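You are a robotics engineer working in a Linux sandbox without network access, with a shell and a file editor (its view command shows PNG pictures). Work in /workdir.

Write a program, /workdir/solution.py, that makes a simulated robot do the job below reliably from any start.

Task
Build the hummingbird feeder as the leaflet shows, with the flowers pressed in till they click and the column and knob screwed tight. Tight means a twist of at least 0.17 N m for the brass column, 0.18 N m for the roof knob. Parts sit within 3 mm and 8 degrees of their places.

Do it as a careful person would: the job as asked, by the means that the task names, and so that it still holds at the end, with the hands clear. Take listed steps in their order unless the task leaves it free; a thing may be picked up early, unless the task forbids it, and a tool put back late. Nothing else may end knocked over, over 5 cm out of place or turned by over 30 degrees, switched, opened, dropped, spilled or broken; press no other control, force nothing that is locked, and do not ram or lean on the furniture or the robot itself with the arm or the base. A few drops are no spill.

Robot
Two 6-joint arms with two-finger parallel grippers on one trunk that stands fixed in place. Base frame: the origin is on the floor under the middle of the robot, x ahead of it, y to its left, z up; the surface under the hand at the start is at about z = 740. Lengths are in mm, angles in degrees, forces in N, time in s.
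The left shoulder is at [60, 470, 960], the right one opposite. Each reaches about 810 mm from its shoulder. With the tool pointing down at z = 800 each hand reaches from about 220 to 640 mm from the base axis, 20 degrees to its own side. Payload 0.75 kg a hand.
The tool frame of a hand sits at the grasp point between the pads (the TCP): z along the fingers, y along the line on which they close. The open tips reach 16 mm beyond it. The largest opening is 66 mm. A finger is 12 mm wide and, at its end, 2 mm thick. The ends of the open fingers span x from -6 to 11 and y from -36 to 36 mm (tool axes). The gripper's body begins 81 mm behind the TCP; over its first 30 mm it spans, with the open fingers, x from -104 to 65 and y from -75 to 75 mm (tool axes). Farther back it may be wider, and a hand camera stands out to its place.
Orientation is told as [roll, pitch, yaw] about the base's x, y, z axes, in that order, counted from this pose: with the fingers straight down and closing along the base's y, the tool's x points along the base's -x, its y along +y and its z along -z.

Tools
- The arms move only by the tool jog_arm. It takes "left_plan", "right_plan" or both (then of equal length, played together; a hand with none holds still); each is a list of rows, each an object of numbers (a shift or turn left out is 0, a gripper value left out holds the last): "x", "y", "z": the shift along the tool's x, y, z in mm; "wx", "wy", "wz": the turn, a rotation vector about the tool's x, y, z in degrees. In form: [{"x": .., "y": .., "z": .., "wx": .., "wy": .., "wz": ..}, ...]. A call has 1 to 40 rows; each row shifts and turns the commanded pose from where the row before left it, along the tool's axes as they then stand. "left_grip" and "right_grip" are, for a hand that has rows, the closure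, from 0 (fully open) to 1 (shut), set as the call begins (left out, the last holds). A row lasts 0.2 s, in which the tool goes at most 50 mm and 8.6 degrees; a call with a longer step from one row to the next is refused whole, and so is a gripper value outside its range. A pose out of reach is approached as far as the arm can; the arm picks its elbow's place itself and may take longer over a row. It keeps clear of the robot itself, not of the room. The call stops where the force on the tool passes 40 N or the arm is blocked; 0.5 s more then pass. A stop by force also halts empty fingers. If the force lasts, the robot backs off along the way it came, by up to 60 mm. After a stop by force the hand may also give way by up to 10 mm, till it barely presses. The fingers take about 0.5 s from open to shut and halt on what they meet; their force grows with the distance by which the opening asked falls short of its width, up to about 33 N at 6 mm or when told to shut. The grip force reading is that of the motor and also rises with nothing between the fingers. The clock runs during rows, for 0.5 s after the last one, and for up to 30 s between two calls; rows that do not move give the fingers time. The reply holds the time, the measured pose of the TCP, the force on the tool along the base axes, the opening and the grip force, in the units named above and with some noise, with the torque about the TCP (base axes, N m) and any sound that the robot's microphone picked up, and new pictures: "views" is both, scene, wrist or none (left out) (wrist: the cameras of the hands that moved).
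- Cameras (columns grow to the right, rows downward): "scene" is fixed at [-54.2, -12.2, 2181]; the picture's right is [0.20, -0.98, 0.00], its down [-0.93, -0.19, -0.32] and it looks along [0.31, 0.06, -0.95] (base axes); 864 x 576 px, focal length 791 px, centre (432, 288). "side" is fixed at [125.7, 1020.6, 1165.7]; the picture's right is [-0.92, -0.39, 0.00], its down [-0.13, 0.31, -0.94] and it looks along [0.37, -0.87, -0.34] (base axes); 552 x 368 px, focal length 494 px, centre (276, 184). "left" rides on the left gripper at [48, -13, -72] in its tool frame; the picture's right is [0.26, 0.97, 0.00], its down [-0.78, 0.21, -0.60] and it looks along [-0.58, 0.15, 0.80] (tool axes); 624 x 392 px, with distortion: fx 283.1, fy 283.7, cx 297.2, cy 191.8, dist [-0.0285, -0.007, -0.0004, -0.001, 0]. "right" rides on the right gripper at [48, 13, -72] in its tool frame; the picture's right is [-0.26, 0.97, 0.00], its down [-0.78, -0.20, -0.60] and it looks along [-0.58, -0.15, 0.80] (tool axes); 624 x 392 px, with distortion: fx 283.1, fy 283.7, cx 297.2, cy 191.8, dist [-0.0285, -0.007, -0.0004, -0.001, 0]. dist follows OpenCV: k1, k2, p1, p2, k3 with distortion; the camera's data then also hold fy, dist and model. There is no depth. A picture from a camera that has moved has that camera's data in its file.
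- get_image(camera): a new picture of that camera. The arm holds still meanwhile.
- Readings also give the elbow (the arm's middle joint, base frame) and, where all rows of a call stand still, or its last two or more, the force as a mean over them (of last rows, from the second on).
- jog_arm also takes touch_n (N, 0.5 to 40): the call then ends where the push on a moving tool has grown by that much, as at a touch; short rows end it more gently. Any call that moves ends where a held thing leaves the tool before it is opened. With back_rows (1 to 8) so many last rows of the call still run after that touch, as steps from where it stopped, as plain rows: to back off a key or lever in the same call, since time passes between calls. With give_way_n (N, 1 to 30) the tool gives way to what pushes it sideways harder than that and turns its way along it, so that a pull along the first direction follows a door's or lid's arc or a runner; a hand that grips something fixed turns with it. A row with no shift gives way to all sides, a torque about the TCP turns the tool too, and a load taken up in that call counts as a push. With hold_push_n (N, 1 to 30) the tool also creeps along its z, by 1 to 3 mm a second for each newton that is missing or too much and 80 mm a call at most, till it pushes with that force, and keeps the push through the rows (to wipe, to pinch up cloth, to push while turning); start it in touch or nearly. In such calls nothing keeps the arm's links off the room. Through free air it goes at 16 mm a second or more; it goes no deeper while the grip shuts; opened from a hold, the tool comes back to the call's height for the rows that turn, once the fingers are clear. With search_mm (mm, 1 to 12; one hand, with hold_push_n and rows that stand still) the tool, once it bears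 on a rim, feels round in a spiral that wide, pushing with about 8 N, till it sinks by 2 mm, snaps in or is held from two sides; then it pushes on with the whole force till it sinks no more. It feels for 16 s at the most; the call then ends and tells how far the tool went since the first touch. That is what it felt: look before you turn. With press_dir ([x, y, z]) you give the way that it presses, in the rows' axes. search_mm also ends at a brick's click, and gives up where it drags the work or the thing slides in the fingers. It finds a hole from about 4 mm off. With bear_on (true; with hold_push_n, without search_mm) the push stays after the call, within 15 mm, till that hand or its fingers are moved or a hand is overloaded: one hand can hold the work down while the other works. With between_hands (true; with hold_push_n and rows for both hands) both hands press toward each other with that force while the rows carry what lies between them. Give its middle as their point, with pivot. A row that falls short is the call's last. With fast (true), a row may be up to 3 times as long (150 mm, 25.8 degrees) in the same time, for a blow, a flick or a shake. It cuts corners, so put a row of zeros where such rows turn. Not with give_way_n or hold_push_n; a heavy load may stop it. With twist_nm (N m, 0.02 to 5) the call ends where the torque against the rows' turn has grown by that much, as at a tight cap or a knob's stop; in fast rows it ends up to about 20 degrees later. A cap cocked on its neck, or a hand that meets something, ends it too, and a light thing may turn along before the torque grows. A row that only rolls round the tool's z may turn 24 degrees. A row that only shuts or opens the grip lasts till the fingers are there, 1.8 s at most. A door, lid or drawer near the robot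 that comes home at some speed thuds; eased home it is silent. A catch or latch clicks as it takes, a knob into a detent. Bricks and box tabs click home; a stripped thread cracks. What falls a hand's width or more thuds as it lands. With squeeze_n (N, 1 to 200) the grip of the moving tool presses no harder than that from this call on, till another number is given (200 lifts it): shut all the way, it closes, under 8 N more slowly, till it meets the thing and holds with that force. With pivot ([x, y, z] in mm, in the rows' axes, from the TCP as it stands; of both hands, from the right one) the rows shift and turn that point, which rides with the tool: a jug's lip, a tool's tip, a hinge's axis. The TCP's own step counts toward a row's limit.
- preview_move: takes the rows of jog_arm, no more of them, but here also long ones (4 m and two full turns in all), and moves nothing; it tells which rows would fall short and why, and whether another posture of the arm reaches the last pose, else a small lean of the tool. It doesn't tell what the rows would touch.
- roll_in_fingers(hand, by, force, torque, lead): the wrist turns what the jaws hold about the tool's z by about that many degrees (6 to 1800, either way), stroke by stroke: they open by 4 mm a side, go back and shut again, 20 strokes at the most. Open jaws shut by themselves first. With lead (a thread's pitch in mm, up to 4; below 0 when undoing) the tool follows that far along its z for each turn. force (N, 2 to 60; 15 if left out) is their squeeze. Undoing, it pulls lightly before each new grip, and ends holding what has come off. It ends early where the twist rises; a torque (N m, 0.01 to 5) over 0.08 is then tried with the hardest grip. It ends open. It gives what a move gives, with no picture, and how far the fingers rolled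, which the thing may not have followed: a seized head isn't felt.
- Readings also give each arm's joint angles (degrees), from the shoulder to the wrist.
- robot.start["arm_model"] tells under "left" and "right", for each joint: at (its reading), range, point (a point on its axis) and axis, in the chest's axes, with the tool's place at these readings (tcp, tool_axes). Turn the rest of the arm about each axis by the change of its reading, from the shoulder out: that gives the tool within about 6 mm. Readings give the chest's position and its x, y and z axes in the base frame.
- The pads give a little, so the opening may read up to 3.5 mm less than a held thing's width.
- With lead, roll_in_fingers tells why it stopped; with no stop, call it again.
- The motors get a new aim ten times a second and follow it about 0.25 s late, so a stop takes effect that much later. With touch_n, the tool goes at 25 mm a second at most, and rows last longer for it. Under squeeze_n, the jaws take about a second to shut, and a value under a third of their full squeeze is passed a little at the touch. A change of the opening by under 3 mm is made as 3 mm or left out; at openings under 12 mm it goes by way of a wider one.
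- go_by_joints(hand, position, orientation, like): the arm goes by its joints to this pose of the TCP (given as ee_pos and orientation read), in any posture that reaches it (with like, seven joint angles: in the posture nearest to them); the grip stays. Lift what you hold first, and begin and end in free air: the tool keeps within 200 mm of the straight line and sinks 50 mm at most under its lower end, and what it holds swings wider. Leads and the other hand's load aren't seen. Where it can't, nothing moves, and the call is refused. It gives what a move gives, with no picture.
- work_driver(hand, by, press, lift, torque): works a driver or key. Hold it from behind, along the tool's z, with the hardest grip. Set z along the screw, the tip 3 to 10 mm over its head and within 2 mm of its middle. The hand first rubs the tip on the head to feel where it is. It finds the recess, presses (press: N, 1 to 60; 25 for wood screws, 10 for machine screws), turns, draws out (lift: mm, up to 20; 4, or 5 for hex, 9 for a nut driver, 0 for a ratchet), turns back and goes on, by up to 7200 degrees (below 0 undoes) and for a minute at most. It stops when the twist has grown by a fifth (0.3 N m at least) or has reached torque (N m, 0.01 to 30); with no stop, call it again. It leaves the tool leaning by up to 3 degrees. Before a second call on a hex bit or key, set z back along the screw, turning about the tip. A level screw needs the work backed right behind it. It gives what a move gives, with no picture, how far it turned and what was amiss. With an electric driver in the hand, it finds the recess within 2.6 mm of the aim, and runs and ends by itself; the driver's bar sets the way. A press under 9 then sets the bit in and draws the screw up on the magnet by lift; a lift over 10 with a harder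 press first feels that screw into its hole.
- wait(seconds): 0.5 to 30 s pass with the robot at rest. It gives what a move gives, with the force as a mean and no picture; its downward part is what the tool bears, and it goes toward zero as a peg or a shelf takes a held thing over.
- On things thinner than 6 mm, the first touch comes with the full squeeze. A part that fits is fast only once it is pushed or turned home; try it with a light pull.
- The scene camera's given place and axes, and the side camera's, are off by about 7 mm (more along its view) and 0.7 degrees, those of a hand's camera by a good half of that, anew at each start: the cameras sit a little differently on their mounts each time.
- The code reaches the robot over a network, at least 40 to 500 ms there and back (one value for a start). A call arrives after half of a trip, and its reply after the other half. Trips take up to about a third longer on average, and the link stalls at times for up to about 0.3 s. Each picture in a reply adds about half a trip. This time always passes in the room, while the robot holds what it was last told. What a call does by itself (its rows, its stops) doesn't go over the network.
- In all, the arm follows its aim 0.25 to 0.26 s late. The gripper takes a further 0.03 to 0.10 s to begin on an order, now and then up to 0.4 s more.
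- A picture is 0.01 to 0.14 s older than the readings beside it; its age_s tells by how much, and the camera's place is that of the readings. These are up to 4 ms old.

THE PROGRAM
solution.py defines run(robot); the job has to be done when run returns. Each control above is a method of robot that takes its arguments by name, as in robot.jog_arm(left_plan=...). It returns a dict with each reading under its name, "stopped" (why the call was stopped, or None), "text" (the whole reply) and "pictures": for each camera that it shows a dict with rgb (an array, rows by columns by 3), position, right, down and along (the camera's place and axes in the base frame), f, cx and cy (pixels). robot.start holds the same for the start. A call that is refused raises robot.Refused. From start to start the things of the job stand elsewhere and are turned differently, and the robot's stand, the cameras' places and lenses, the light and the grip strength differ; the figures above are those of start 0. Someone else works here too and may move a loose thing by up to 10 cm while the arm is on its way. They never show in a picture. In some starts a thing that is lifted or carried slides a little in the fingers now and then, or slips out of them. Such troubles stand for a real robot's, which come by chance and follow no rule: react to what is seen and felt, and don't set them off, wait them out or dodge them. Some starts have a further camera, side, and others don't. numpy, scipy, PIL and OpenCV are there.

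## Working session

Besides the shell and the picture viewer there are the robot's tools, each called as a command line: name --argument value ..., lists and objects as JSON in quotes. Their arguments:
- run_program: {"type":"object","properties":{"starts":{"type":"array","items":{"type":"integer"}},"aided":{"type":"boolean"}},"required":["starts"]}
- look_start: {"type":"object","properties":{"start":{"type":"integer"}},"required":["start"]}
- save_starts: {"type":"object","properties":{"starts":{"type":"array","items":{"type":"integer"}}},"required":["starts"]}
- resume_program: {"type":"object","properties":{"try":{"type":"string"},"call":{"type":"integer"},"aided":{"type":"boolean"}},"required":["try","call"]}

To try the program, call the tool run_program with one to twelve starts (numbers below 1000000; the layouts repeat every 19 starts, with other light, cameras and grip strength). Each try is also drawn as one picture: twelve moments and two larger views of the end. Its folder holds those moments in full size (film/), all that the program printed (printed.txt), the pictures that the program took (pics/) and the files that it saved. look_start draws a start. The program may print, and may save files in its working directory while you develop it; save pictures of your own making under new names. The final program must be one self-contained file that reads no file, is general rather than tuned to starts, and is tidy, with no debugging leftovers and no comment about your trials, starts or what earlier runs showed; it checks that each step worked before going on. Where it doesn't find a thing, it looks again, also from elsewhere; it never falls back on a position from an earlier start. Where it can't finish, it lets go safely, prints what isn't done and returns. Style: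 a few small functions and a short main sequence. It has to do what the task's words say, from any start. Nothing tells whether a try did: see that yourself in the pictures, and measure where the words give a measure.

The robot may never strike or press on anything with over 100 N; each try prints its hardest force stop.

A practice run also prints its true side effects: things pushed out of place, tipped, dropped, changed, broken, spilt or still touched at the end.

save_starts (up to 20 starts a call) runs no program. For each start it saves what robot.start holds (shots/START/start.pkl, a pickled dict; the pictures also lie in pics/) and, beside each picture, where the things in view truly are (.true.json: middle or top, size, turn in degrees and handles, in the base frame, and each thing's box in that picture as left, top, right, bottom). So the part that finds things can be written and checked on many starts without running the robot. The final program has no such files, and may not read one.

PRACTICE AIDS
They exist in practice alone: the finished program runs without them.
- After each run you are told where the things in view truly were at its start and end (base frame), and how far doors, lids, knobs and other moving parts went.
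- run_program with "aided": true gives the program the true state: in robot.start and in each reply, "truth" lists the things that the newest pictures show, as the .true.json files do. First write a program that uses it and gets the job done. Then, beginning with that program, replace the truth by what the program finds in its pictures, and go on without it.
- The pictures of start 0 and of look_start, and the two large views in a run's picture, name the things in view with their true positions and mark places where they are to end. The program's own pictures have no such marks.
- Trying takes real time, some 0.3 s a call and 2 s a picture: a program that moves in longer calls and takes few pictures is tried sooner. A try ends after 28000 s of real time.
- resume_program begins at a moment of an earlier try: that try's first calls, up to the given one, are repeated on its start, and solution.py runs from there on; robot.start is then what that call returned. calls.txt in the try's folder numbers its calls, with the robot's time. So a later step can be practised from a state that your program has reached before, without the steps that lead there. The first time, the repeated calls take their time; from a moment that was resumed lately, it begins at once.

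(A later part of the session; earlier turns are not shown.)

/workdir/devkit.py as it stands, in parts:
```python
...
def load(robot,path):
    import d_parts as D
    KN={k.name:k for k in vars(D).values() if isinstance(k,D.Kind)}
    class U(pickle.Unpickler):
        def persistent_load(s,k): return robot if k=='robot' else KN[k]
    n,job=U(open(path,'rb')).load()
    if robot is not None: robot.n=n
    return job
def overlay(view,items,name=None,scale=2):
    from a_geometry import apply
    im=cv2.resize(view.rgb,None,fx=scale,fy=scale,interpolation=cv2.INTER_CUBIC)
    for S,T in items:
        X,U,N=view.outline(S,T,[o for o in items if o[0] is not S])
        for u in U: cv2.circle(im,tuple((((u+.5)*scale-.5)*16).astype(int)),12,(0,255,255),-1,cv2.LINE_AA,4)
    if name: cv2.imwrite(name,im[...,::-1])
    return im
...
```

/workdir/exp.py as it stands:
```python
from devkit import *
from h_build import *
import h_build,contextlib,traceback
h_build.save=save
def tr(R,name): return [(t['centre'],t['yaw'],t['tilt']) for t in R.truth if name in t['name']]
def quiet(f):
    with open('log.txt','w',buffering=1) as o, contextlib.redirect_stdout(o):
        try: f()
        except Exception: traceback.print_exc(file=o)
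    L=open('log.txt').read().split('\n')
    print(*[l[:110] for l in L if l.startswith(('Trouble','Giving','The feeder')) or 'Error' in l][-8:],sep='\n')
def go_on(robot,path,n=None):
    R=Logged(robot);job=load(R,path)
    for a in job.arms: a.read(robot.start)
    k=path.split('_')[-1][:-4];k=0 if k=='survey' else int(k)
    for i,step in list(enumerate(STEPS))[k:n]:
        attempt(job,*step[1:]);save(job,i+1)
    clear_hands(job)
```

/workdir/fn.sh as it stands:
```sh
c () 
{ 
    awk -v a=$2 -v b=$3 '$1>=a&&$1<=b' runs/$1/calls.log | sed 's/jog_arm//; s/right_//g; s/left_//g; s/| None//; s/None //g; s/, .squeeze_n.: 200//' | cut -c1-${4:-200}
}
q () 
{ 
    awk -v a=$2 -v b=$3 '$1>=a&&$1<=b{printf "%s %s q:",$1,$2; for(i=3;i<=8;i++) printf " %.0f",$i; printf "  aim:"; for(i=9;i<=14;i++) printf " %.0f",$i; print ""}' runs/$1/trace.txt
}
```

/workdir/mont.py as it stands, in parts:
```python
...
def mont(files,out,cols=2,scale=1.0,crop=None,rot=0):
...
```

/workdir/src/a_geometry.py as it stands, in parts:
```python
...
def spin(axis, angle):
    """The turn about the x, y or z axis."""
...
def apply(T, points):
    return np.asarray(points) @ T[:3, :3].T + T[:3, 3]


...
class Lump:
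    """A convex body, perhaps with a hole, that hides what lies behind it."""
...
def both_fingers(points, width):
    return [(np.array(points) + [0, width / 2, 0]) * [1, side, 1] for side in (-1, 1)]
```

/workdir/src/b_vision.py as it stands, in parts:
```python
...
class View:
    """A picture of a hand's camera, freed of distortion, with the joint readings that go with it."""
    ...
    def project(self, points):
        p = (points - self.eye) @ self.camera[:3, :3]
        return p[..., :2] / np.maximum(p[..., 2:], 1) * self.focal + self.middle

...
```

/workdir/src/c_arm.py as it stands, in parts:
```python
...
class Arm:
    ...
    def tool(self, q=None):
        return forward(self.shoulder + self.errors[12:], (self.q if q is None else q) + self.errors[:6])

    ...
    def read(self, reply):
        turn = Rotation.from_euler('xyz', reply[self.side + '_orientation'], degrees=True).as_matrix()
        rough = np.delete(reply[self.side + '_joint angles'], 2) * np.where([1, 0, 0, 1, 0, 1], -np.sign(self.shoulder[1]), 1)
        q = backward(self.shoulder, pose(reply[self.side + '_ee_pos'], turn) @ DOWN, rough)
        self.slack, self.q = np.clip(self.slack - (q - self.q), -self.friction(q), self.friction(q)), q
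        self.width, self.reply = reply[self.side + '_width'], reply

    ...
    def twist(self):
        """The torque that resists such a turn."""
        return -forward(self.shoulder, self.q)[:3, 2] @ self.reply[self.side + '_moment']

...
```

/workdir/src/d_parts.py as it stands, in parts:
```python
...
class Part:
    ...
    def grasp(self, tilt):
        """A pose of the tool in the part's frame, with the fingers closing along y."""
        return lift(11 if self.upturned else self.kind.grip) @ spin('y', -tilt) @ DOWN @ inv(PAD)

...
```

```bash
cd /workdir; ls runs | tail -12; grep -v -E "^   (press|stroke|drag)" runs/041_start7/log.txt | awk '/checkpoint 6/{f=1} f' | cut -c1-200 | head -70
```

```text
037_start11
038_start11
039_start0
040_start0
041_start1
041_start14
041_start16
041_start2
041_start3
041_start5
041_start6
041_start7
== checkpoint 6 call 310 t 575
  plan flower left tilt 10 final [425.  39. 876.] cost 7 here 5
  seen [ 1.37  0.5   0.15 -0.01 -0.11  1.02] 0.22 0.71
Trouble: the flower is not where it was
TROUBLE at call 313
  found feeder [392.8   68.22 740.21] 2.0 0.62
  track [ 0.41 -0.68  0.19 -0.04  0.28  0.06] other [ 0.76  2.56 -0.31] hold  top [ 0.2 -0.2 -0.1 -1.2] [0.59 0.58 0.   0.75 0.38 0.77]
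  on the feeder? 0
  found flower [324.35 355.23 735.63] 4 0.64
  plan flower left tilt 10 final [426.  38. 875.] cost 6 here 3
  seen [ 0.01  2.9   0.63 -0.09 -0.38  2.93] 0.51 0.88
  gripped 26.1 [ 0.46  0.56 -0.51]
  hold [-5.01  0.36  0.34  0.21 -1.78  0.15] 0.32 0.43 26.1
  track [-0.06 -0.56 -1.43 -0.13  0.29  0.  ] other [-0.51  0.38  1.75] [-0.21  0.97  1.23] hold [ 0.51 -0.08  0.29  0.31  0.81 -0.14] top [-0.1 -0.1  0.8 -0.2] [0.38 0.51 0.   0.63 0.28 0.75 0.36]
   peck [ 0.6 -1.3  1.7] [-0.5  0.5 -4.3] [-4.4, 4.3, 0.6]
  jog: left stopped in row 3 (left hand): the force on the tool passed its limit at 40 N (the readings are from after the stop); the commanded pose is now the measured one
Trouble: the left hand was stopped: stopped in row 3 (left hand): the force on the tool passed its limit at 40 N (the readings are from after the stop); the commanded pose is now the measured one
TROUBLE at call 366
  found feeder [392.19  68.76 740.25] -90.0 0.62
  track [ 0.78 -1.19 -0.17  0.02  0.28  0.04] other [0.01 2.53 0.4 ] hold  top [ 0.1 -0.   0.   0.2] [0.58 0.53 0.   0.76 0.29 0.76]
  on the feeder? 0.0
  on the feeder? 0.12
  on the feeder? 0.11
Trouble: the flower is nowhere to be seen
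TROUBLE at call 458
  found feeder [392.15  68.09 740.24] -0.0 0.6
  track [ 0.5  -0.95 -0.43  0.01  0.21  0.01] other [0.57 2.6  0.16] hold  top [ 0.  -0.1  0.3  0.2] [0.62 0.47 0.   0.74 0.29 0.76]
  on the feeder? 0.0
  on the feeder? 0.11
  on the feeder? 0.12
Trouble: the flower is nowhere to be seen
TROUBLE at call 550
  found feeder [392.4   68.16 740.23] -180.0 0.62
  track [ 0.42 -0.98  0.2   0.03  0.25 -0.12] other [ 0.57  2.54 -0.07] hold  top [-0.2  0.1 -0.3 -0.2] [0.59 0.56 0.   0.77 0.36 0.76]
  on the feeder? 0.0
  on the feeder? 0.13
  found flower [ 602.68 -481.7   772.94] 179 0.45
  plan flower left tilt 0 final [422.  99. 875.] cost 0 here 0
  seen [-0.18  0.55  0.28  0.01  0.09 -0.82] 0.56 0.33
  gripped 26.9 [ 0.13 -0.71 -1.02]
  hold [ 0.05  0.06 -0.77  0.11  0.31 -0.23] 0.54 0.54 26.9
  track [ 0.04 -0.69 -0.8   0.12  0.33 -0.06] other [0.12 1.09 1.5 ] [0.   1.7  0.93] hold [-0.54  0.24  1.22  0.07  1.39 -0.17] top [-0.1  0.1  0.3  0.3] [0.52 0.   0.   0.67 0.39 0.77 0.51]
   peck [ 0.7  0.  -3.6] [1.3, -0.2, 1.6]
== checkpoint 7 call 634 t 1553
  plan flower right tilt -40 final [361.  97. 875.] cost 24 here 2
  seen [ 1.28 -0.41  0.66 -0.02  0.12  0.91] 0.55 0.83
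  gripped 26.9 [-1.07  0.02 -0.25]
  hold [ 0.28 -0.19  0.02  0.05  1.93 -0.  ] 0.2 0.24 26.1
Trouble: the flower has shifted in the fingers
TROUBLE at call 650
  hold [ -4.36   0.2   -1.3   -0.04 -13.57   0.11] 0.19 0.31 26.1
Trouble: the flower has shifted in the fingers
TROUBLE at call 657
  hold [ 1.35  0.37  3.72 -0.16  9.89  0.11] 0.2 0.29 26.1
Trouble: the flower has shifted in the fingers
TROUBLE at call 663
  hold [ -5.39   0.36  -0.8   -0.11 -12.1    0.09] 0.18 0.27 26.1
Trouble: the flower has shifted in the fingers
TROUBLE at call 669
  hold [ -5.46  -0.15  -0.04   0.   -12.89   0.03] 0.22 0.29 26.1
Trouble: the flower has shifted in the fingers
TROUBLE at call 675
  hold [ 0.43  0.11 -1.11  0.14  1.09 -0.2 ] 0.21 0.27 26.1
Trouble: the flower has shifted in the fingers
TROUBLE at call 681
Giving up, as this step keeps going wrong. Not done: flower, flower, flower, column, screwing the column, roof, knob, screwing the knob
  hold [-0.73  0.11  1.11 -0.01  0.47 -0.11] 0.22 0.28 26.1
Trouble: the flower has shifted in the fingers
```

```bash
cd /workdir; . ./fn.sh; c 041_start7 306 370 230; ls runs/041_start7; ls runs/041_start7/pics | sed -n '1,400p' | tr '\n' ' ' | cut -c1-3000
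```

```text
306 572.9  {'plan': 1, 'grip': 0.4484848484848485} | [389.7, 73.9, 900.8] [-2.7, -31.6, 49.6] [0.2, 1.1, 5.2] [-0.08, 0.07, -0.06] 36.3 0.0  
307 574.3  {'plan': 4} | [373.4, 56.2, 937.0] [-2.9, -31.1, 49.7] [5.0, 8.5, 0.1] [0.13, -0.08, 0.03] 36.3 0.1  
308 575.4  {'plan': 1, 'grip': 0.0} | [371.6, 55.4, 935.8] [-2.7, -31.0, 49.6] [4.5, 9.6, -0.1] [-0.11, 0.03, 0.01] 65.9 0.0  
309 575.4 get_image {'camera': 'right'}  | taken
310 575.4 get_image {'camera': 'left'}  | taken
311 581.4  {'plan': 20} | [334.6, -425.4, 1017.8] [-2.3, -2.3, 10.8] [4.5, 1.0, 1.3] [0.05, -0.08, 0.03] 65.9 0.0  
312 586.5  {'plan': 22, 'grip': 0.0} | [321.8, 347.3, 831.9] [-0.7, -7.0, 64.3] [2.4, -2.0, -0.7] [0.1, 0.1, -0.02] 65.9 0.0  
313 586.5 get_image {'camera': 'left'}  | taken
314 587.5  {'plan': 1, 'grip': 0.0} | [321.9, 347.7, 831.9] [-0.7, -7.0, 64.4] [2.4, -1.6, -1.2] [0.09, 0.08, -0.01] 65.9 0.1  
315 589.4  {'plan': 6} | [319.7, 345.9, 887.5] [-0.1, -6.2, 63.8] [-0.5, 0.5, -3.5] [-0.06, -0.15, 0.0] 65.9 0.1  
316 590.2  {'plan': 1, 'grip': 0.0} | [320.1, 345.8, 888.6] [-0.1, -6.2, 63.7] [0.9, -1.0, -5.0] [-0.07, -0.17, -0.04] 65.9 0.0  
317 591.1  {'plan': 1, 'grip': 0.0} | [333.0, -426.3, 1017.1] [-2.3, -2.1, 10.7] [3.0, 1.2, -0.2] [0.05, -0.12, -0.01] 65.9 0.1  
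318 592.1  {'plan': 2} | [330.0, -427.9, 1025.7] [-2.1, -1.7, 10.6] [-0.8, 0.0, -4.2] [0.01, -0.15, -0.02] 65.9 0.1  
319 593.0  {'plan': 1, 'grip': 0.0} | [330.2, -427.9, 1026.2] [-2.1, -1.7, 10.6] [0.4, 0.2, -3.9] [0.02, -0.16, 0.01] 65.9 0.0  
320 599.3  {'plan': 28} | [275.3, 213.9, 979.7] [-4.0, -35.6, -44.4] [3.9, -3.4, 1.5] [0.12, 0.16, -0.01] 65.9 0.0  
321 599.3 get_image {'camera': 'left'}  | taken
322 603.4  {'plan': 16} | [325.1, 413.9, 1023.2] [-5.6, -1.0, -9.3] [-1.2, 0.0, -2.2] [0.0, 0.02, 0.03] 65.9 0.1  
323 608.0  {'plan': 19} | [291.6, -87.9, 985.1] [-4.1, -37.3, 62.8] [-0.4, -0.1, 1.7] [-0.1, 0.07, 0.02] 65.9 0.1  
324 608.0 get_image {'camera': 'right'}  | taken
325 627.1  {'plan': 19} | [333.7, -423.0, 1017.5] [-2.0, -1.6, 11.1] [1.6, 0.6, -1.7] [0.0, -0.04, 0.0] 65.9 0.1  
326 629.6  {'plan': 9} | [269.6, 376.4, 953.0] [-3.5, -0.7, -19.4] [3.3, -1.9, 1.9] [0.05, 0.14, -0.03] 65.9 0.1  
327 629.6 get_image {'camera': 'left'}  | taken
328 634.6  {'plan': 20} | [164.6, 416.6, 940.4] [-4.3, -26.2, -19.1] [2.2, -1.6, 2.7] [0.1, 0.05, 0.01] 65.9 0.1  
329 634.6 get_image {'camera': 'left'}  | taken
330 644.6  {'plan': 28, 'grip': 0.0} | [317.7, 355.9, 831.7] [-2.6, -3.3, 59.8] [-3.7, 1.5, 1.7] [0.05, 0.17, 0.01] 65.9 0.1  
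331 644.6 get_image {'camera': 'left'}  | taken
332 645.8  {'plan': 2, 'grip': 0.43939393939393945} | [322.6, 358.8, 792.3] [-2.6, -3.8, 63.4] [1.4, -1.1, 3.2] [0.04, 0.16, 0.02] 37.1 0.2  
333 646.7  {'plan': 1} | [321.8, 360.1, 791.2] [-2.4, -3.8, 63.5] [2.4, -1.2, -1.0] [-0.08, -0.14, -0.03] 37.1 0.1  
334 647.9  {'plan': 3} | [324.5, 363.6, 769.9] [-2.3, -4.3, 63.6] [0.6, -0.3, 2.6] [0.07, 0.17, 0.02] 37.1 0.1  
335 649.0  {'plan': 1, 'grip': 1.0} | [324.3, 363.9, 769.5] [-2.2, -4.3, 63.6] [-0.4, -1.0, 1.1] [0.0, 0.0, 0.01] 26.1 33.1  
336 650.0  {'plan': 2} | [320.1, 365.4, 808.5] [-1.2, -4.0, 63.7] [-1.0, 0.3, -4.0] [-0.05, -0.14, -0.03] 26.1 32.7  
337 657.1  {'plan': 32} | [431.4, 41.7, 956.0] [-3.5, -10.0, -39.6] [-5.8, 7.4, -1.7] [-0.11, -0.11, 0.02] 26.1 32.4  
338 657.1 get_image {'camera': 'left'}  | taken
339 667.3  {'plan': 40} | [281.9, -80.8, 937.3] [2.4, -58.2, -4.2] [-0.8, -6.5, -0.2] [0.11, 0.01, 0.13] 65.9 0.0  
340 671.2  {'plan': 16} | [300.7, 60.4, 932.0] [0.9, -58.9, -4.0] [-0.6, -10.3, 0.2] [0.03, -0.03, 0.06] 65.9 0.0  
341 671.2 get_image {'camera': 'right'}  | taken
342 681.2  {'plan': 40} | [270.7, -164.0, 1030.1] [9.6, -43.9, 91.1] [6.3, 3.7, 1.2] [-0.05, 0.06, 0.07] 65.9 0.0  
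343 685.0  {'plan': 16} | [439.3, -74.9, 905.2] [0.1, -52.3, 100.8] [-6.4, -3.6, -0.4] [-0.06, -0.03, 0.03] 65.9 0.1  
344 685.0 get_image {'camera': 'right'}  | taken
345 686.6  {'plan': 1} | [428.1, 39.4, 944.8] [-3.4, -9.2, -40.1] [1.4, -1.1, 2.8] [0.14, 0.07, -0.01] 26.1 32.7  
346 687.5  {'plan': 1} | [426.0, 39.8, 937.6] [-3.4, -8.8, -40.1] [6.6, -7.0, 1.6] [0.16, 0.08, -0.07] 26.1 33.2  
347 688.3  {'plan': 1} | [424.9, 41.0, 934.4] [-3.4, -8.4, -40.1] [7.5, -7.7, 2.4] [0.2, 0.08, -0.01] 26.1 33.8  
348 689.8  {'plan': 4} | [423.2, 42.1, 915.9] [-3.5, -8.4, -40.0] [-6.6, 7.2, -1.0] [-0.11, -0.09, 0.0] 26.1 33.3  
349 690.6  {'plan': 1} | [423.7, 41.2, 915.9] [-3.5, -8.4, -40.0] [-1.2, 0.9, 1.3] [0.17, 0.1, 0.0] 26.1 32.9  
350 691.6  {'plan': 1} | [425.8, 39.1, 919.8] [-3.7, -9.1, -39.8] [1.5, -2.4, 0.4] [0.1, 0.12, 0.01] 26.1 33.1  
351 692.4  {'plan': 1} | [425.2, 39.4, 918.1] [-3.7, -9.1, -39.8] [4.5, -5.0, 1.4] [0.11, 0.13, 0.03] 26.1 32.5  
352 693.3  {'plan': 1} | [424.7, 39.8, 918.6] [-3.6, -8.8, -39.8] [-5.6, 5.5, -1.5] [-0.07, -0.14, 0.02] 26.1 33.6  
353 694.7  {'plan': 4} | [425.3, 39.1, 915.5] [-3.6, -9.1, -39.7] [0.5, -1.1, 1.9] [0.14, 0.06, -0.01] 26.1 32.5  
354 696.1  {'plan': 3} | [424.4, 40.6, 909.5] [-3.6, -8.5, -39.8] [-4.4, 4.3, 0.6] [-0.01, 0.0, 0.0] 26.1 33.5  
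355 697.3  {'plan': 3} | [424.5, 40.5, 909.2] [-3.6, -8.5, -39.8] [-3.8, 6.0, 3.1] [-0.1, -0.07, 0.03] 26.1 33.1  
356 698.6  {'plan': 3} | [424.7, 40.4, 909.0] [-3.7, -8.5, -39.8] [-1.8, 2.1, 8.5] [0.07, -0.07, 0.0] 26.1 33.2  
357 699.8  {'plan': 3} | [424.8, 40.5, 909.0] [-3.7, -8.5, -39.8] [-0.6, 1.1, 12.2] [0.16, 0.03, 0.01] 26.1 33.4  
358 701.0  {'plan': 3} | [424.6, 40.7, 909.2] [-3.6, -8.5, -39.8] [3.3, -4.5, 17.8] [0.17, 0.09, 0.01] 26.1 33.4  
359 702.3  {'plan': 3} | [424.6, 40.8, 909.1] [-3.6, -8.6, -39.8] [1.0, -0.8, 18.6] [0.03, 0.03, 0.0] 26.1 32.8  
360 703.5  {'plan': 3} | [424.7, 40.9, 909.0] [-3.6, -8.6, -39.8] [4.7, -5.6, 24.8] [0.17, 0.11, -0.02] 26.1 32.7  
361 704.8  {'plan': 3} | [424.7, 40.9, 908.8] [-3.6, -8.7, -39.8] [5.2, -7.1, 30.1] [0.28, 0.12, -0.02] 26.1 32.3  
362 706.0  {'plan': 3} | [424.6, 41.0, 908.8] [-3.6, -8.6, -39.8] [-1.1, 1.2, 26.0] [-0.04, -0.21, 0.0] 26.1 32.7  
363 707.2  {'plan': 3} | [424.7, 41.2, 908.7] [-3.6, -8.6, -39.8] [1.7, -3.2, 29.6] [-0.04, -0.23, -0.02] 26.1 32.9  
364 708.5  {'plan': 3} | [424.9, 41.7, 908.4] [-3.6, -8.5, -39.8] [0.8, -1.9, 30.8] [-0.06, -0.23, -0.02] 25.7 33.4  
365 709.7  {'plan': 3} | [424.9, 41.7, 908.3] [-3.7, -8.5, -39.8] [1.8, -2.5, 36.9] [0.11, -0.19, -0.03] 25.7 32.7  
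366 711.0  {'plan': 3} | [424.4, 41.6, 908.7] [-3.7, -8.5, -39.8] [1.9, -3.9, 6.9] [0.19, 0.2, -0.01] 25.7 33.4 | stopped in row 3 (left hand): the force on the tool passed its limit at 40 N (the readings are from after the stop);
367 711.9  {'plan': 1, 'grip': 0.459090909090909} | [424.7, 41.4, 908.7] [-3.7, -8.6, -39.8] [2.6, -4.0, 1.8] [0.1, 0.14, 0.01] 35.9 0.0  heard: thud
368 713.7  {'plan': 6} | [424.0, 42.1, 959.5] [-3.6, -7.9, -40.4] [-2.2, 3.4, -3.6] [-0.15, -0.11, -0.03] 35.9 0.0  
369 714.8  {'plan': 1, 'grip': 0.0} | [424.1, 42.0, 960.0] [-3.6, -7.9, -40.4] [-0.9, 2.1, -1.8] [-0.08, -0.05, 0.03] 65.9 0.0  
370 715.6  {'plan': 1, 'grip': 0.0} | [441.4, -74.0, 904.5] [0.0, -52.4, 100.8] [-1.8, -1.2, -0.2] [0.01, -0.05, -0.11] 65.9 0.1  
calls.log
calls.txt
film
film.png
log.txt
pics
printed.txt
solution.py
state_1.pkl
state_2.pkl
state_3.pkl
state_4.pkl
state_5.pkl
state_6.pkl
state_7.pkl
state_survey.pkl
trace.txt
000_left.json 000_left.png 000_right.json 000_right.png 000_scene.json 000_scene.png 000_side.json 000_side.png 004_left.json 004_left.png 006_left.json 006_left.png 009_left.json 009_left.png 012_left.json 012_left.png 015_left.json 015_left.png 017_left.json 017_left.png 020_left.json 020_left.png 023_left.json 023_left.png 025_left.json 025_left.png 029_right.json 029_right.png 032_right.json 032_right.png 035_right.json 035_right.png 038_right.json 038_right.png 041_right.json 041_right.png 043_right.json 043_right.png 046_right.json 046_right.png 049_right.json 049_right.png 051_right.json 051_right.png 055_left.json 055_left.png 065_left.json 065_left.png 077_left.json 077_left.png 084_left.json 084_left.png 099_left.json 099_left.png 129_left.json 129_left.png 131_right.json 131_right.png 141_left.json 141_left.png 145_right.json 145_right.png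 149_left.json 149_left.png 167_left.json 167_left.png 169_right.json 169_right.png 173_left.json 173_left.png 183_left.json 183_left.png 186_right.json 186_right.png 188_right.json 188_right.png 206_left.json 206_left.png 207_right.json 207_right.png 211_right.json 211_right.png 222_right.json 222_right.png 225_left.json 225_left.png 228_left.json 228_left.png 243_right.json 243_right.png 244_left.json 244_left.png 247_left.json 247_left.png 260_left.json 260_left.png 262_right.json 262_right.png 265_right.json 265_right.png 278_left.json 278_left.png 279_right.json 279_right.png 283_left.json 283_left.png 291_left.json 291_left.png 293_right.json 293_right.png 296_right.json 296_right.png 311_left.json 311_left.png 312_right.json 312_right.png 315_right.json 315_right.png 329_right.json 329_right.png 331_left.json 331_left.png 335_left.json 335_left.png 348_right.json 348_right.png 349_left.json 349_left.png 352_left.json 352_left.png 361_left.json 361_left.png 364_right.json 364_right.png 368_left.json 368_left.png 370_left.json 370_left.png 372_left.json 372_left.png 379_left.json 379_left.png 383_right.json 383_right.png 386_right.json 386_right.png 418_left.json 418_left.png 421_right.json 421_right.png 425_left.json 425_left.png 427_left.json 427_left.png 429_left.json 429_left.png 431_left.json 431_left.png 433_left.json 433_left.png 435_left.json 435_left.png 438_left.json 438_left.png 440_left.json 440_left.png 442_left.json 442_left.png 444_left.json 444_left.png 446_left.json 446_left.png 449_right.json 449_right.png 451_right.json 451_right.png 453_right.json 453_right.png 456_right.json 456_right.png 458_right.json 458_right.png 460_right.json 460_right.png 462_right.json 462_right.png 464_right.json 464_right.png 466_right.json 466_right.png 470_left.json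 470_left.png 472_left.json 472_left.png 474_left.json 474_left.png 476_left.json 476_left.png 478_left.json 478_left.png 480_left.json 480_left.png 482_left.json 482_left.png 484_left.json 484_left.png 487_left.json 487_left.png 490_right.json 490_right.png 492_right.json 492_right.png 494_right.json 494_right.png 496_right.json 496_ri
```

```bash
cd /workdir; grep -n get_image runs/041_start7/calls.txt | sed -n '50,66p' | cut -c1-150; ls runs/041_start7/pics/*.png | sed -n '54,72p'; cat mont.py
```

```text
255:255 488.9 s get_image
257:257 496.9 s get_image
259:259 506.1 s get_image
274:274 523.0 s get_image
275:275 523.3 s get_image
278:278 532.1 s get_image
291:291 547.5 s get_image
293:293 552.1 s get_image
296:296 562.5 s get_image
309:309 575.5 s get_image
310:310 575.7 s get_image
313:313 586.6 s get_image
321:321 599.4 s get_image
324:324 608.1 s get_image
327:327 629.8 s get_image
329:329 634.7 s get_image
331:331 644.7 s get_image
runs/041_start7/pics/291_left.png
runs/041_start7/pics/293_right.png
runs/041_start7/pics/296_right.png
runs/041_start7/pics/311_left.png
runs/041_start7/pics/312_right.png
runs/041_start7/pics/315_right.png
runs/041_start7/pics/329_right.png
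runs/041_start7/pics/331_left.png
runs/041_start7/pics/335_left.png
runs/041_start7/pics/348_right.png
runs/041_start7/pics/349_left.png
runs/041_start7/pics/352_left.png
runs/041_start7/pics/361_left.png
runs/041_start7/pics/364_right.png
runs/041_start7/pics/368_left.png
runs/041_start7/pics/370_left.png
runs/041_start7/pics/372_left.png
runs/041_start7/pics/379_left.png
runs/041_start7/pics/383_right.png
import sys
from PIL import Image, ImageDraw
def mont(files,out,cols=2,scale=1.0,crop=None,rot=0):
    ims=[]
    for f in files:
        i=Image.open(f).convert('RGB') if isinstance(f,str) else Image.fromarray(f)
        if crop: i=i.crop(crop)
        if rot: i=i.rotate(rot)
        if scale!=1: i=i.resize((int(i.width*scale),int(i.height*scale)),Image.BICUBIC)
        if isinstance(f,str): ImageDraw.Draw(i).text((3,3),f.split('/')[-1],fill=(255,0,255))
        ims.append(i)
    w=max(i.width for i in ims);h=max(i.height for i in ims)
    W=Image.new('RGB',(w*cols,h*((len(ims)+cols-1)//cols)))
    for j,i in enumerate(ims): W.paste(i,((j%cols)*w,(j//cols)*h))
    W.save(out)
if __name__=='__main__':
    import argparse
    a=argparse.ArgumentParser();a.add_argument('f',nargs='+');a.add_argument('-c',type=int,default=2);a.add_argument('-s',type=float,default=1);a.add_argument('-o',default='v/m.png');a.add_argument('--crop',type=int,nargs=4);a.add_argument('-r',type=int,default=0)
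    a=a.parse_args();mont(a.f,a.o,a.c,a.s,a.crop,a.r)
```

```bash
cd /workdir; cat >> devkit.py <<'EOF'
def picfile(run,call):
    """picture file of a get_image call of a run (call numbers of calls.log)"""
    calls=[int(l.split()[0]) for l in open(f'/workdir/runs/{run}/calls.log') if ' get_image ' in l]
    files=sorted((f for f in glob.glob(f'/workdir/runs/{run}/pics/*.png') if not os.path.basename(f).startswith('000')),key=lambda f:int(os.path.basename(f).split('_')[0]))
    return files[len(files)-len(calls)+calls.index(call)]
def reply_at(run,call):
    """q, width of both arms at a call"""
    q={}
    for l in open(f'/workdir/runs/{run}/trace.txt'):
        v=l.split()
        if int(v[0])<=call: q['left' if v[1]=='1' else 'right']=np.array(v[2:8],float)
    w={}
    for l in open(f'/workdir/runs/{run}/calls.log'):
        if int(l.split()[0])<=call and 'jog_arm' in l:
            w['left' if 'left_plan' in l else 'right']=float(l.split('|')[1].split()[-2])
    return q,w
def view_at(job,run,call):
    import json,b_vision as B,c_arm as C
    f=picfile(run,call);p=json.load(open(f[:-3]+'json'));p['rgb']=cv2.imread(f)[...,::-1].copy()
    q,w=reply_at(run,call)
    for a in job.arms: a.q=q.get(a.side,a.q);a.width=w.get(a.side,a.width)
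    arm=job.arms[0 if 'left' in f.split('/')[-1] else 1]
    v=B.View(arm,p)
    v.others=[([B.Lump(c) for piece in B.FINGER for c in B.both_fingers(piece,arm.other.width)]+[B.Lump(C.BODY)],arm.other.tool())]
    return v
EOF
cat > pv.py <<'EOF'
import sys
from devkit import *
from mont import mont
run=sys.argv[1];calls=[int(a) for a in sys.argv[2:]]
mont([picfile(run,c) for c in calls],'v/m.png',2 if len(calls)<5 else 3,1 if len(calls)<5 else .8)
EOF
cat runs/041_start7/pics/331_left.json | tr -d ' \n' | cut -c1-600; echo; python3 pv.py 041_start7 313 331 338 341 344 650
```

```text
{"position":[399.3,265.4,988.8],"right":[0.9724,0.1234,-0.1981],"down":[0.2089,-0.082,0.9745],"along":[0.104,-0.989,-0.1055],"f":283.1,"cx":297.2,"cy":191.8,"fy":283.7,"dist":[-0.0285,-0.007,-0.0004,-0.001,0],"model":"radial","age_s":0.039}
```

View /workdir/v/m.png

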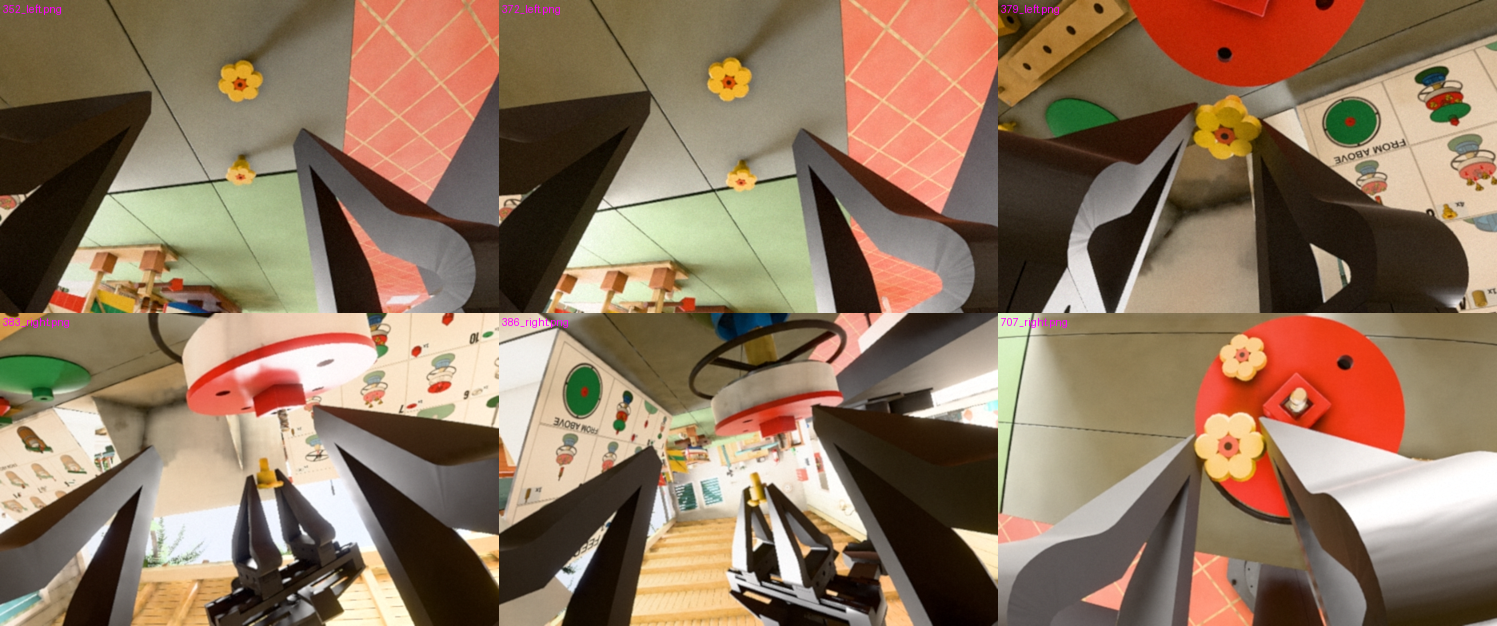

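```bash
cd /workdir; cat > t6.py <<'EOF'
from exp import *
job=load(None,'runs/041_start7/state_7.pkl')
run='041_start7'
ims=[]
v=view_at(job,run,650);arm=v.arm
part=Part(FLOWER,HERE)
for tilt in (-40,):
  for yaw in (0,30):
    hold=inv(spin('z',yaw)@part.grasp(tilt))
    T=v.tool@hold
    s,T2=fit(FLOWER.solids,T,v.tool@PAD,[v],[2,.3,2,.5,3,.5])
    print(yaw,s,twist(inv(T)@T2))
    for P in (T,T2):
        im=overlay(v,[(FLOWER.solids,P)],scale=5);c=(v.project(apply(P,24*UP))*5).astype(int)
        ims.append(im[c[1]-250:c[1]+250,c[0]-250:c[0]+250])
from mont import mont
mont(ims,'v/m.png',2)
EOF
python3 t6.py
```

```text
0 0.23189494121307874 [ 0.76 -0.03  0.9  -0.06 -1.87 -0.28]
30 0.20140558283721174 [-0.51 -0.17  0.14 -0.45  0.75  0.04]
```

View /workdir/v/m.png

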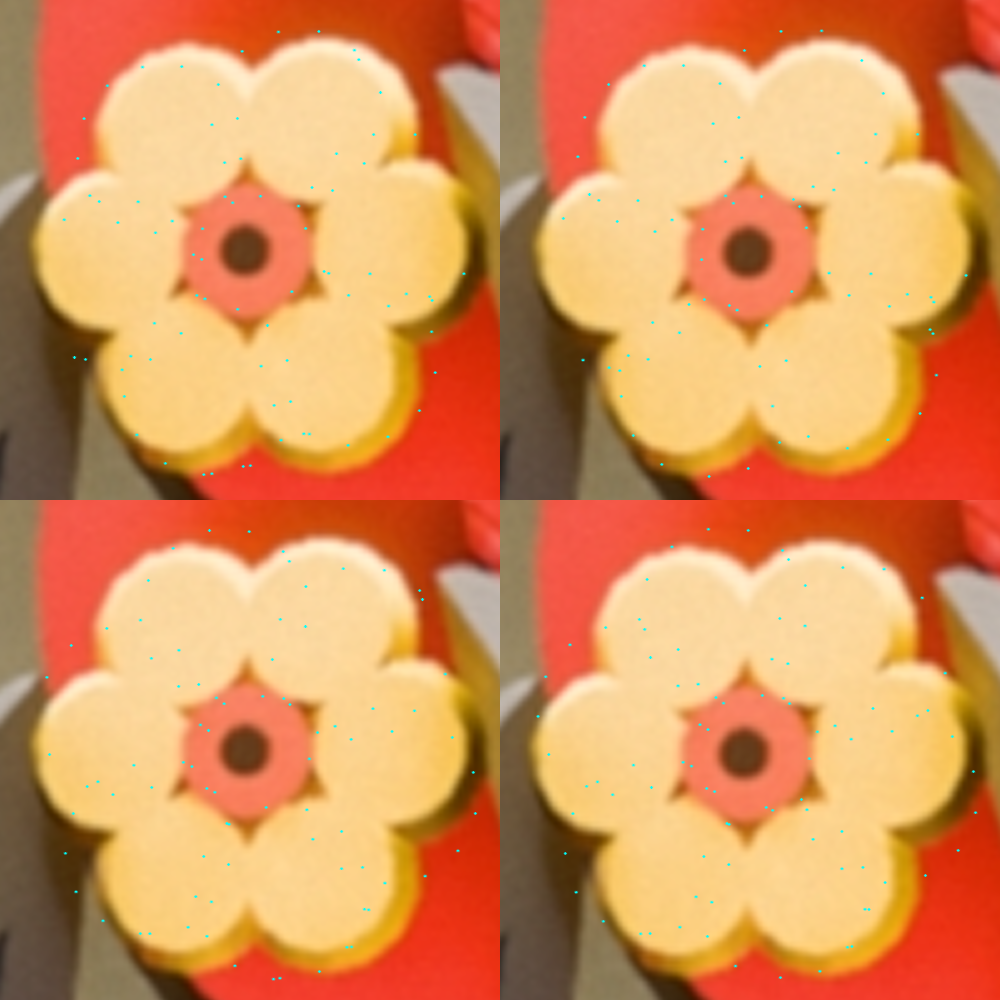

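```bash
cd /workdir; grep -v -E "^   (press|stroke|drag)" runs/041_start6/log.txt | awk '/checkpoint 5/{f=1} f' | cut -c1-170 | head -48; echo; grep -n -B3 -A1 "passed its limit" runs/041_start14/log.txt | cut -c1-200 | head -20
```

```text
== checkpoint 5 call 417 t 939
  plan cover right tilt 25 final [372.  61. 881.] cost 5 here 0
  seen [-0.53 -0.44  1.1  -0.11 -0.03 -0.01] 0.88 0.61
  gripped 25.2 [ 0.73 -0.13 -1.04]
  hold [-1.06 -0.34  0.15 -0.1  -0.11  0.19] 0.74 0.74 25.2
  track [1.25 0.5  0.71 0.08 0.01 0.18] other [-1.5  -0.54 -1.35] [-1.4  -0.98 -0.42] hold [ 0.02  0.17 -0.14  0.1   0.02 -0.11] top [ 0.2 -0.   0.2 -0.2] [0.56 0.   0.  
   peck [1.1 1.3 1.7] [0.9 1.2 1.5] [-0.2 -1.4 -9.6] [-1.1, -1.7, 1.0]
  lowered 1 [0.27 0.55 1.11 0.01 0.04 0.05] [4.6, 10.0, 1.4]
  track [-0.96 -0.13  1.25  0.25 -0.03 -0.44] other [-1.29 -1.15 -1.49] hold  top [-0.3 -0.2  0.3  0.4] [0.52 0.   0.   0.73 0.21 0.8 ]
  top 0.8 0.18 0.5
== checkpoint 6 call 449 t 1007
  plan flower left tilt 15 final [404.  91. 877.] cost 6 here 3
  seen [-1.36  0.12  0.06 -0.12 -0.01  2.07] 0.61 0.87
  gripped 26.8 [ 0.04 -0.68 -0.46]
  hold [ 0.46 -0.27  0.03 -0.27  0.61 -0.34] 0.5 0.5 26.8
  track [-0.99 -0.69 -0.35  0.19 -0.06 -0.35] other [2.03 0.25 1.05] [ 1.88 -0.09  1.03] hold [-0.79  0.23  0.55 -0.1  -1.21  0.1 ] top [-0.2  0.   0.2  0.4] [0.55 0.   0
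   peck [-0.4  0.6 -2.8] [-1.   0.3 -4.1] [0.7, -1.1, 2.5]
== checkpoint 7 call 488 t 1094
  plan flower right tilt 25 final [342.  91. 875.] cost 17 here 6
  seen [-2.68  0.23  0.4   0.1   0.27 -1.79] 0.49 0.66
  gripped 26.8 [0.08 0.57 0.34]
  hold [ 0.58 -0.31 -1.5   0.29  0.42 -0.08] 0.44 0.44 26.8
  track [ 0.6   0.34  1.76 -0.01 -0.09  0.73] other [-1.08 -0.22 -1.23] [-0.73 -0.13 -0.68] hold [-0.05  0.15 -0.35 -0.   -0.51  0.38] top [-0.2  0.  -0.6  1. ] [0.55 0.2
   peck [-1.2 -1.7 -8. ] [5.7, 10.7, -0.5]
== checkpoint 8 call 527 t 1178
  plan flower left tilt 0 final [343.  28. 876.] cost 0 here 0
  seen [ 1.2   0.78 -0.16  0.13 -0.06 -1.29] 0.52 0.65
  gripped 26.8 [-1.13  0.29  0.3 ]
  hold [ -4.2    0.18   4.33  -0.11 -12.14   0.2 ] 0.37 0.44 26.4
  track [-1.73 -0.01 -0.44  0.14  0.06  1.  ] other [ 1.51 -0.17  0.53] [1.93 0.7  0.53] hold [-0.4   0.02  0.4   0.   -0.13  0.27] top [-0.1 -0.   0.4  2.2] [0.52 0.65 0
   peck [-0.9  1.2 -6.2] [1.6, -1.0, -0.8]
Trouble: the flower does not click
TROUBLE at call 575
  found feeder [373.18  62.04 739.91] 1.0 0.66
  track [ 0.63 -0.74 -0.85  0.25 -0.21 -1.3 ] other [-0.83 -0.49  1.43] hold  top [ 0.1  0.1  0.5 -2.5] [0.71 0.54 0.   0.78 0.37 0.81]
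  on the feeder? 0.16
  on the feeder? 0.1
  found flower [ 603.06 -532.4   771.96] 177 0.48
  plan flower right tilt 15 final [345.  30. 874.] cost 10 here 7
  seen [ 0.41  0.22  0.66  0.01 -0.01  0.78] 0.58 0.36
  gripped 26.8 [-0.57 -0.15 -0.09]
  hold [ 0.5  -0.1  -1.86 -0.14  0.05 -0.09] 0.44 0.44 26.8
  track [ 0.82  0.52  0.6   0.28 -0.32  0.03] other [-1.37  0.13 -0.34] [-1.42 -0.61 -0.44] hold [-0.22  0.05  0.67  0.14 -0.85 -0.07] top [ 0.  -0.  -0.2  1. ] [0.58 0. 
   peck [ 0.4  0.3 -0.1] [ 0.4  1.  -2.1] [ 0.3 -0.  -6. ] [-0.8, -1.6, 1.3]
== checkpoint 9 call 680 t 1606
  plan flower right tilt -140 final [518. -62. 756.] cost 180 here 144
  seen [ 0.64 -0.41  0.23 -0.07  0.08 -2.74] 0.31 0.29
Trouble: the flower is not where it was

70-  gripped 25.1 [ 0.01 -0.31 -0.67]
71-  hold [-0.07  0.35 -0.28 -0.3   0.08 -0.15] 0.72 0.72 25.1
72-  track [ 0.48  0.65 -1.5   0.04  0.06 -0.09] other [ 1.44 -0.32  1.13] [-0.69  0.82  1.01] hold [ 0.43 -0.25  0.13  0.17 -0.02 -0.51] top [-0.1 -0.   0.3  0.4] [0.7  0.   0.   0.61 0.65]
73:  jog: left stopped in row 5 (left hand): the force on the tool passed its limit at 46 N (the readings are from after the stop); the commanded pose is now the measured one
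74:Trouble: the left hand was stopped: stopped in row 5 (left hand): the force on the tool passed its limit at 46 N (the readings are from after the stop); the commanded pose is now the measured one
75-TROUBLE at call 266
```

```bash
cd /workdir; . ./fn.sh; sed -n 66,73p runs/041_start14/log.txt | cut -c1-220; c 041_start14 256 268 170; q 041_start14 261 266; python3 pv.py 041_start14 $(awk '$3=="get_image" && $1>252 && $1<270{print $1}' runs/041_start14/calls.log)
```

```text
  top 0.71 0.67 0.4
== checkpoint 4 call 242 t 495
  plan basin left tilt 0 final [422.  89. 853.] cost 0 here 0
  seen [-0.1   1.2   1.35  0.69 -0.36 -0.05] 0.84 0.42
  gripped 25.1 [ 0.01 -0.31 -0.67]
  hold [-0.07  0.35 -0.28 -0.3   0.08 -0.15] 0.72 0.72 25.1
  track [ 0.48  0.65 -1.5   0.04  0.06 -0.09] other [ 1.44 -0.32  1.13] [-0.69  0.82  1.01] hold [ 0.43 -0.25  0.13  0.17 -0.02 -0.51] top [-0.1 -0.   0.3  0.4] [0.7  0.   0.   0.61 0.65]
  jog: left stopped in row 5 (left hand): the force on the tool passed its limit at 46 N (the readings are from after the stop); the commanded pose is now the measured one
256 540.0  {'plan': 40} | [397.3, -39.5, 965.7] [-1.9, -56.5, 88.4] [-4.7, -3.8, 0.7] [-0.02, 0.05, 0.14] 66.0 0.0  
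257 541.2  {'plan': 2} | [416.3, -25.0, 945.3] [-1.9, -56.4, 88.2] [-4.9, -4.1, 1.4] [-0.03, 0.06, 0.15] 66.0 0.0  
258 541.2 get_image {'camera': 'right'}  | taken
259 542.9  {'plan': 1} | [429.6, 96.7, 951.6] [2.7, -0.2, -47.8] [0.7, -1.1, 0.2] [0.03, -0.02, 0.02] 25.1 32.9  
260 543.9  {'plan': 1} | [429.1, 96.3, 948.6] [2.4, 0.1, -48.6] [0.9, -1.1, 2.4] [0.15, 0.09, -0.01] 25.1 33.7  
261 544.8  {'plan': 1} | [429.7, 95.1, 944.7] [2.3, -0.1, -48.9] [2.5, -1.7, 1.9] [0.2, 0.08, 0.03] 25.1 32.9  
262 546.6  {'plan': 5} | [430.7, 94.0, 938.4] [2.3, -1.2, -49.2] [1.1, -1.5, 18.7] [0.21, 0.37, -0.08] 25.1 32.8  
263 547.6  {'plan': 1} | [430.8, 94.0, 938.4] [2.3, -1.3, -49.2] [0.6, 1.2, 24.4] [0.22, 0.49, -0.01] 25.1 33.0  
264 548.8  {'plan': 1} | [430.9, 93.8, 938.3] [2.3, -1.5, -49.2] [2.2, -0.3, 33.4] [0.23, 0.57, -0.03] 25.1 33.2  
265 549.8  {'plan': 1} | [431.0, 93.7, 938.3] [2.4, -1.6, -49.2] [0.0, 0.6, 36.6] [0.19, 0.6, -0.06] 25.1 32.7  
266 551.4  {'plan': 11} | [431.2, 93.5, 938.2] [2.4, -1.7, -49.3] [-1.9, 1.6, -1.5] [-0.15, -0.07, -0.01] 25.1 32.9 | stopped in row 5 (left hand): the force on the tool 
267 553.6  {'plan': 7} | [430.5, 94.0, 990.7] [2.3, -1.2, -48.9] [-6.6, 8.0, -4.9] [-0.14, -0.06, 0.01] 25.1 32.5  
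268 554.5  {'plan': 1, 'grip': 0.0} | [417.7, -23.6, 945.1] [-2.3, -56.5, 88.4] [0.4, 0.5, 0.5] [-0.07, -0.02, -0.04] 66.0 0.0  
261 1 q: -46 37 58 2 86 2  aim: -46 37 58 2 86 2
262 1 q: -46 36 60 2 83 3  aim: -46 38 60 3 82 2
263 1 q: -46 36 60 2 83 3  aim: -46 39 61 3 82 2
264 1 q: -46 36 60 2 83 3  aim: -46 39 61 3 82 2
265 1 q: -46 36 60 2 82 3  aim: -46 40 62 3 81 2
266 1 q: -46 36 60 2 82 3  aim: -46 42 63 3 81 2
```

View /workdir/v/m.png

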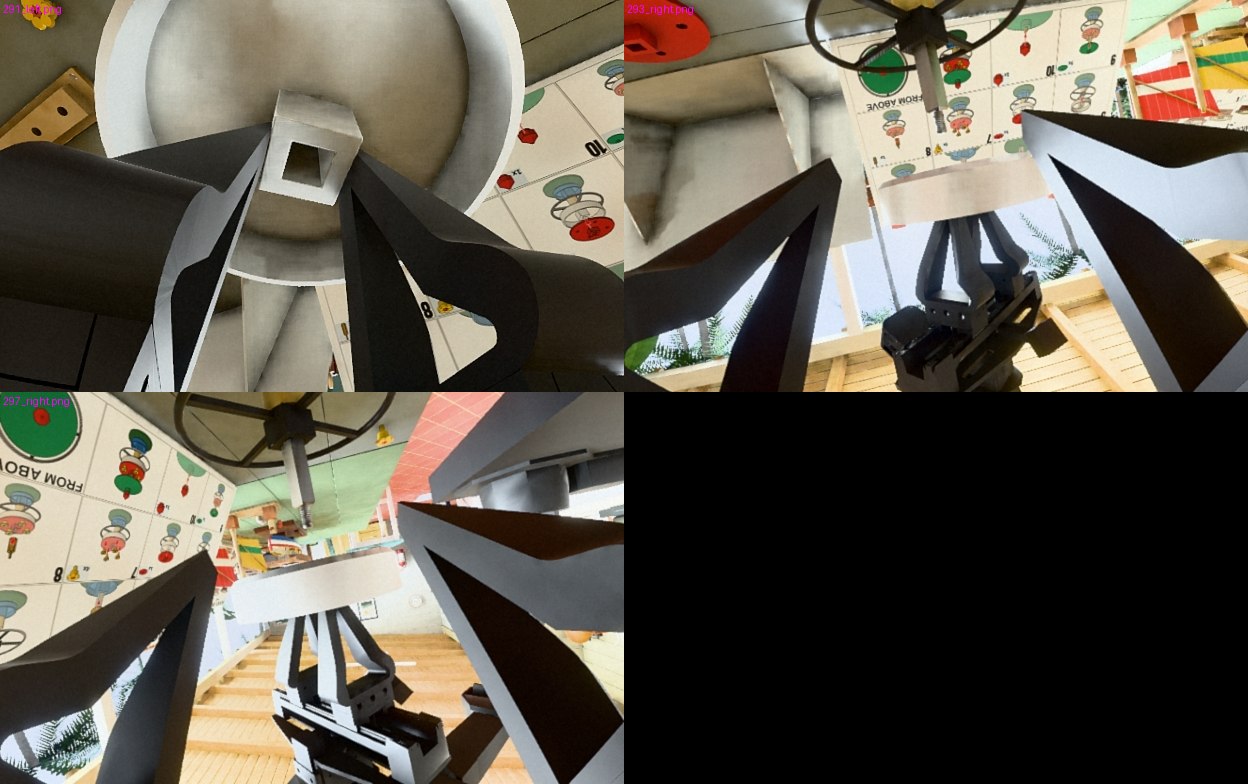

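```bash
cd /workdir; cat > t7.py <<'EOF'
import re,glob,numpy as np
for f in sorted(glob.glob('runs/041_*/log.txt')):
    L=open(f).read().split('\n');i=0;tilt=hold=None
    while i<len(L):
        if L[i].startswith('  plan'): tilt=L[i].split()[4]
        if L[i].startswith('  track') and 'hold [' in L[i]: sc=L[i].split('[')[-1].strip(' ]').split()[-1]
        if L[i].startswith('   press') and L[i-1].startswith('   peck'):
            d=float(re.findall(r'\[([^\]]*)\]',L[i-1])[-2].split()[2]);z=[];F=[]
            while L[i].startswith('   press'):
                a=re.findall(r'\[([^\]]*)\]',L[i]);z.append(d+float(a[0].split()[2]));F.append(float(a[1].split(',')[2]));i+=1
            print(f[9:-8],tilt,sc,d,'|',' '.join(f'{a:.0f}/{b:.0f}' for a,b in zip(z,F)),'|',L[i][:14])
        i+=1
T=np.concatenate([np.loadtxt(f) for f in glob.glob('runs/041_*/trace.txt')])
print(np.percentile(T[:,16],[.1,1,5,50,90,95,99]))
EOF
python3 t7.py
```

```text
start1 35 0.44 -7.7 | -8/3 -10/7 -10/9 -10/11 -11/16 -11/15 -11/25 -11/21 -12/21 | == checkpoint 
start1 0 0.5 -7.4 | -8/2 -10/6 -10/7 -10/10 -11/11 -11/15 -11/18 -12/21 -12/24 -13/20 | == checkpoint 
start1 0 0.46 -3.1 | -7/1 -12/2 -12/4 -13/8 -13/13 -14/15 -14/16 | == checkpoint 
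start14 30 0.47 -5.3 | -9/1 -11/4 -12/6 -12/10 -13/11 -13/14 -14/19 | == checkpoint 
start14 -5 0.52 -4.9 | -8/3 -10/6 -10/7 -11/10 -11/17 -11/18 -11/17 -12/22 -12/22 | == checkpoint 
start14 15 0.62 -3.4 | -7/2 -9/6 -10/8 -10/10 -10/14 -11/16 -11/19 -11/20 -11/22 | == checkpoint 
start14 10 0.5 -6.7 | -9/4 -11/7 -12/8 -12/17 -12/20 -12/20 -13/22 | == checkpoint 
start16 40 0.54 -7.1 | -9/-0 -9/2 -9/3 -9/6 -10/8 -10/10 -10/11 -11/14 -11/17 | == checkpoint 
start16 40 0.51 -3.8 | -6/3 -8/4 -9/6 -9/11 -9/11 -10/13 -10/16 -10/18 -11/20 -11/24 | == checkpoint 
start16 20 0.49 -3.7 | -9/2 -10/5 -11/9 -11/11 -11/17 -11/18 -11/22 -12/20 | == checkpoint 
start2 20 0.5 -7.4 | -9/5 -10/6 -10/9 -11/14 -11/15 -11/19 -12/16 | == checkpoint 
start2 30 0.39 -3.5 | -7/4 -8/5 -9/8 -10/13 -10/16 -10/17 -10/20 -12/22 | == checkpoint 
start2 0 0.47 -3.7 | -7/5 -8/6 -8/9 -9/12 -9/13 -9/16 -11/23 | == checkpoint 
start2 25 0.37 -5.4 | -10/4 -11/5 -12/9 -12/17 -12/16 -13/18 -13/16 | == checkpoint 
start3 -35 0.44 -3.0 | -3/12 -3/14 -4/14 -4/16 -4/19 -11/22 -11/27 -11/29 -11/31 -11/35 |   jog: left st
start3 -65 0.42 -4.3 | -6/4 -12/3 -12/7 -12/11 -13/12 -13/15 -13/16 -14/19 | == checkpoint 
start3 20 0.49 -3.6 | -7/2 -9/3 -9/8 -10/9 -10/12 -10/13 -11/14 | == checkpoint 
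start3 35 0.39 -3.7 | -9/2 -10/6 -12/13 -13/14 -13/17 -13/20 -13/21 -13/21 -13/23 -13/28 -14/33 -14/34 |   jog: right s
start3 70 0.48 -5.6 | -10/3 -11/8 -11/8 -11/13 -11/14 -11/18 -12/17 | == checkpoint 
start5 -20 0.42 -5.4 | -10/10 -9/6 -10/12 -11/12 -11/19 -11/19 -11/19 -11/24 -11/27 -13/24 | == checkpoint 
start5 20 0.44 -5.0 | -7/0 -10/3 -11/6 -11/10 -12/14 -12/18 -13/17 | == checkpoint 
start5 0 0.52 -5.6 | -7/4 -7/6 -7/11 -8/14 -8/18 -8/17 -9/18 | == checkpoint 
start5 0 0.44 -5.8 | -8/7 -8/8 -8/11 -9/13 -9/16 -9/22 | == checkpoint 
start6 15 0.41 -4.1 | -10/2 -11/10 -11/12 -12/14 -12/12 -12/15 -12/19 -13/19 | == checkpoint 
start6 25 0.41 -8.0 | -9/2 -9/2 -9/0 -10/7 -10/9 -10/12 -10/14 -10/17 -10/19 -10/19 -11/26 | == checkpoint 
start6 0 0.38 -6.2 | -6/2 -7/8 -7/4 -7/3 -7/7 -7/8 -8/18 -8/15 -8/16 -8/27 -8/25 -8/27 -8/25 -8/36 | Trouble: the f
start6 15 0.53 -6.0 | -8/6 -9/9 -9/12 -10/13 -10/18 -11/19 | == checkpoint 
start7 10 0.36 -4.3 | -5/3 -5/8 -5/12 -5/18 -5/19 -5/25 -5/30 -5/26 -5/30 -5/31 -6/37 |   jog: left st
start7 0 0.51 -3.6 | -8/2 -11/8 -11/8 -11/10 -11/12 -12/14 | == checkpoint 
[-13.6757  -7.1     -3.9      0.5     10.      15.      24.4   ]
```

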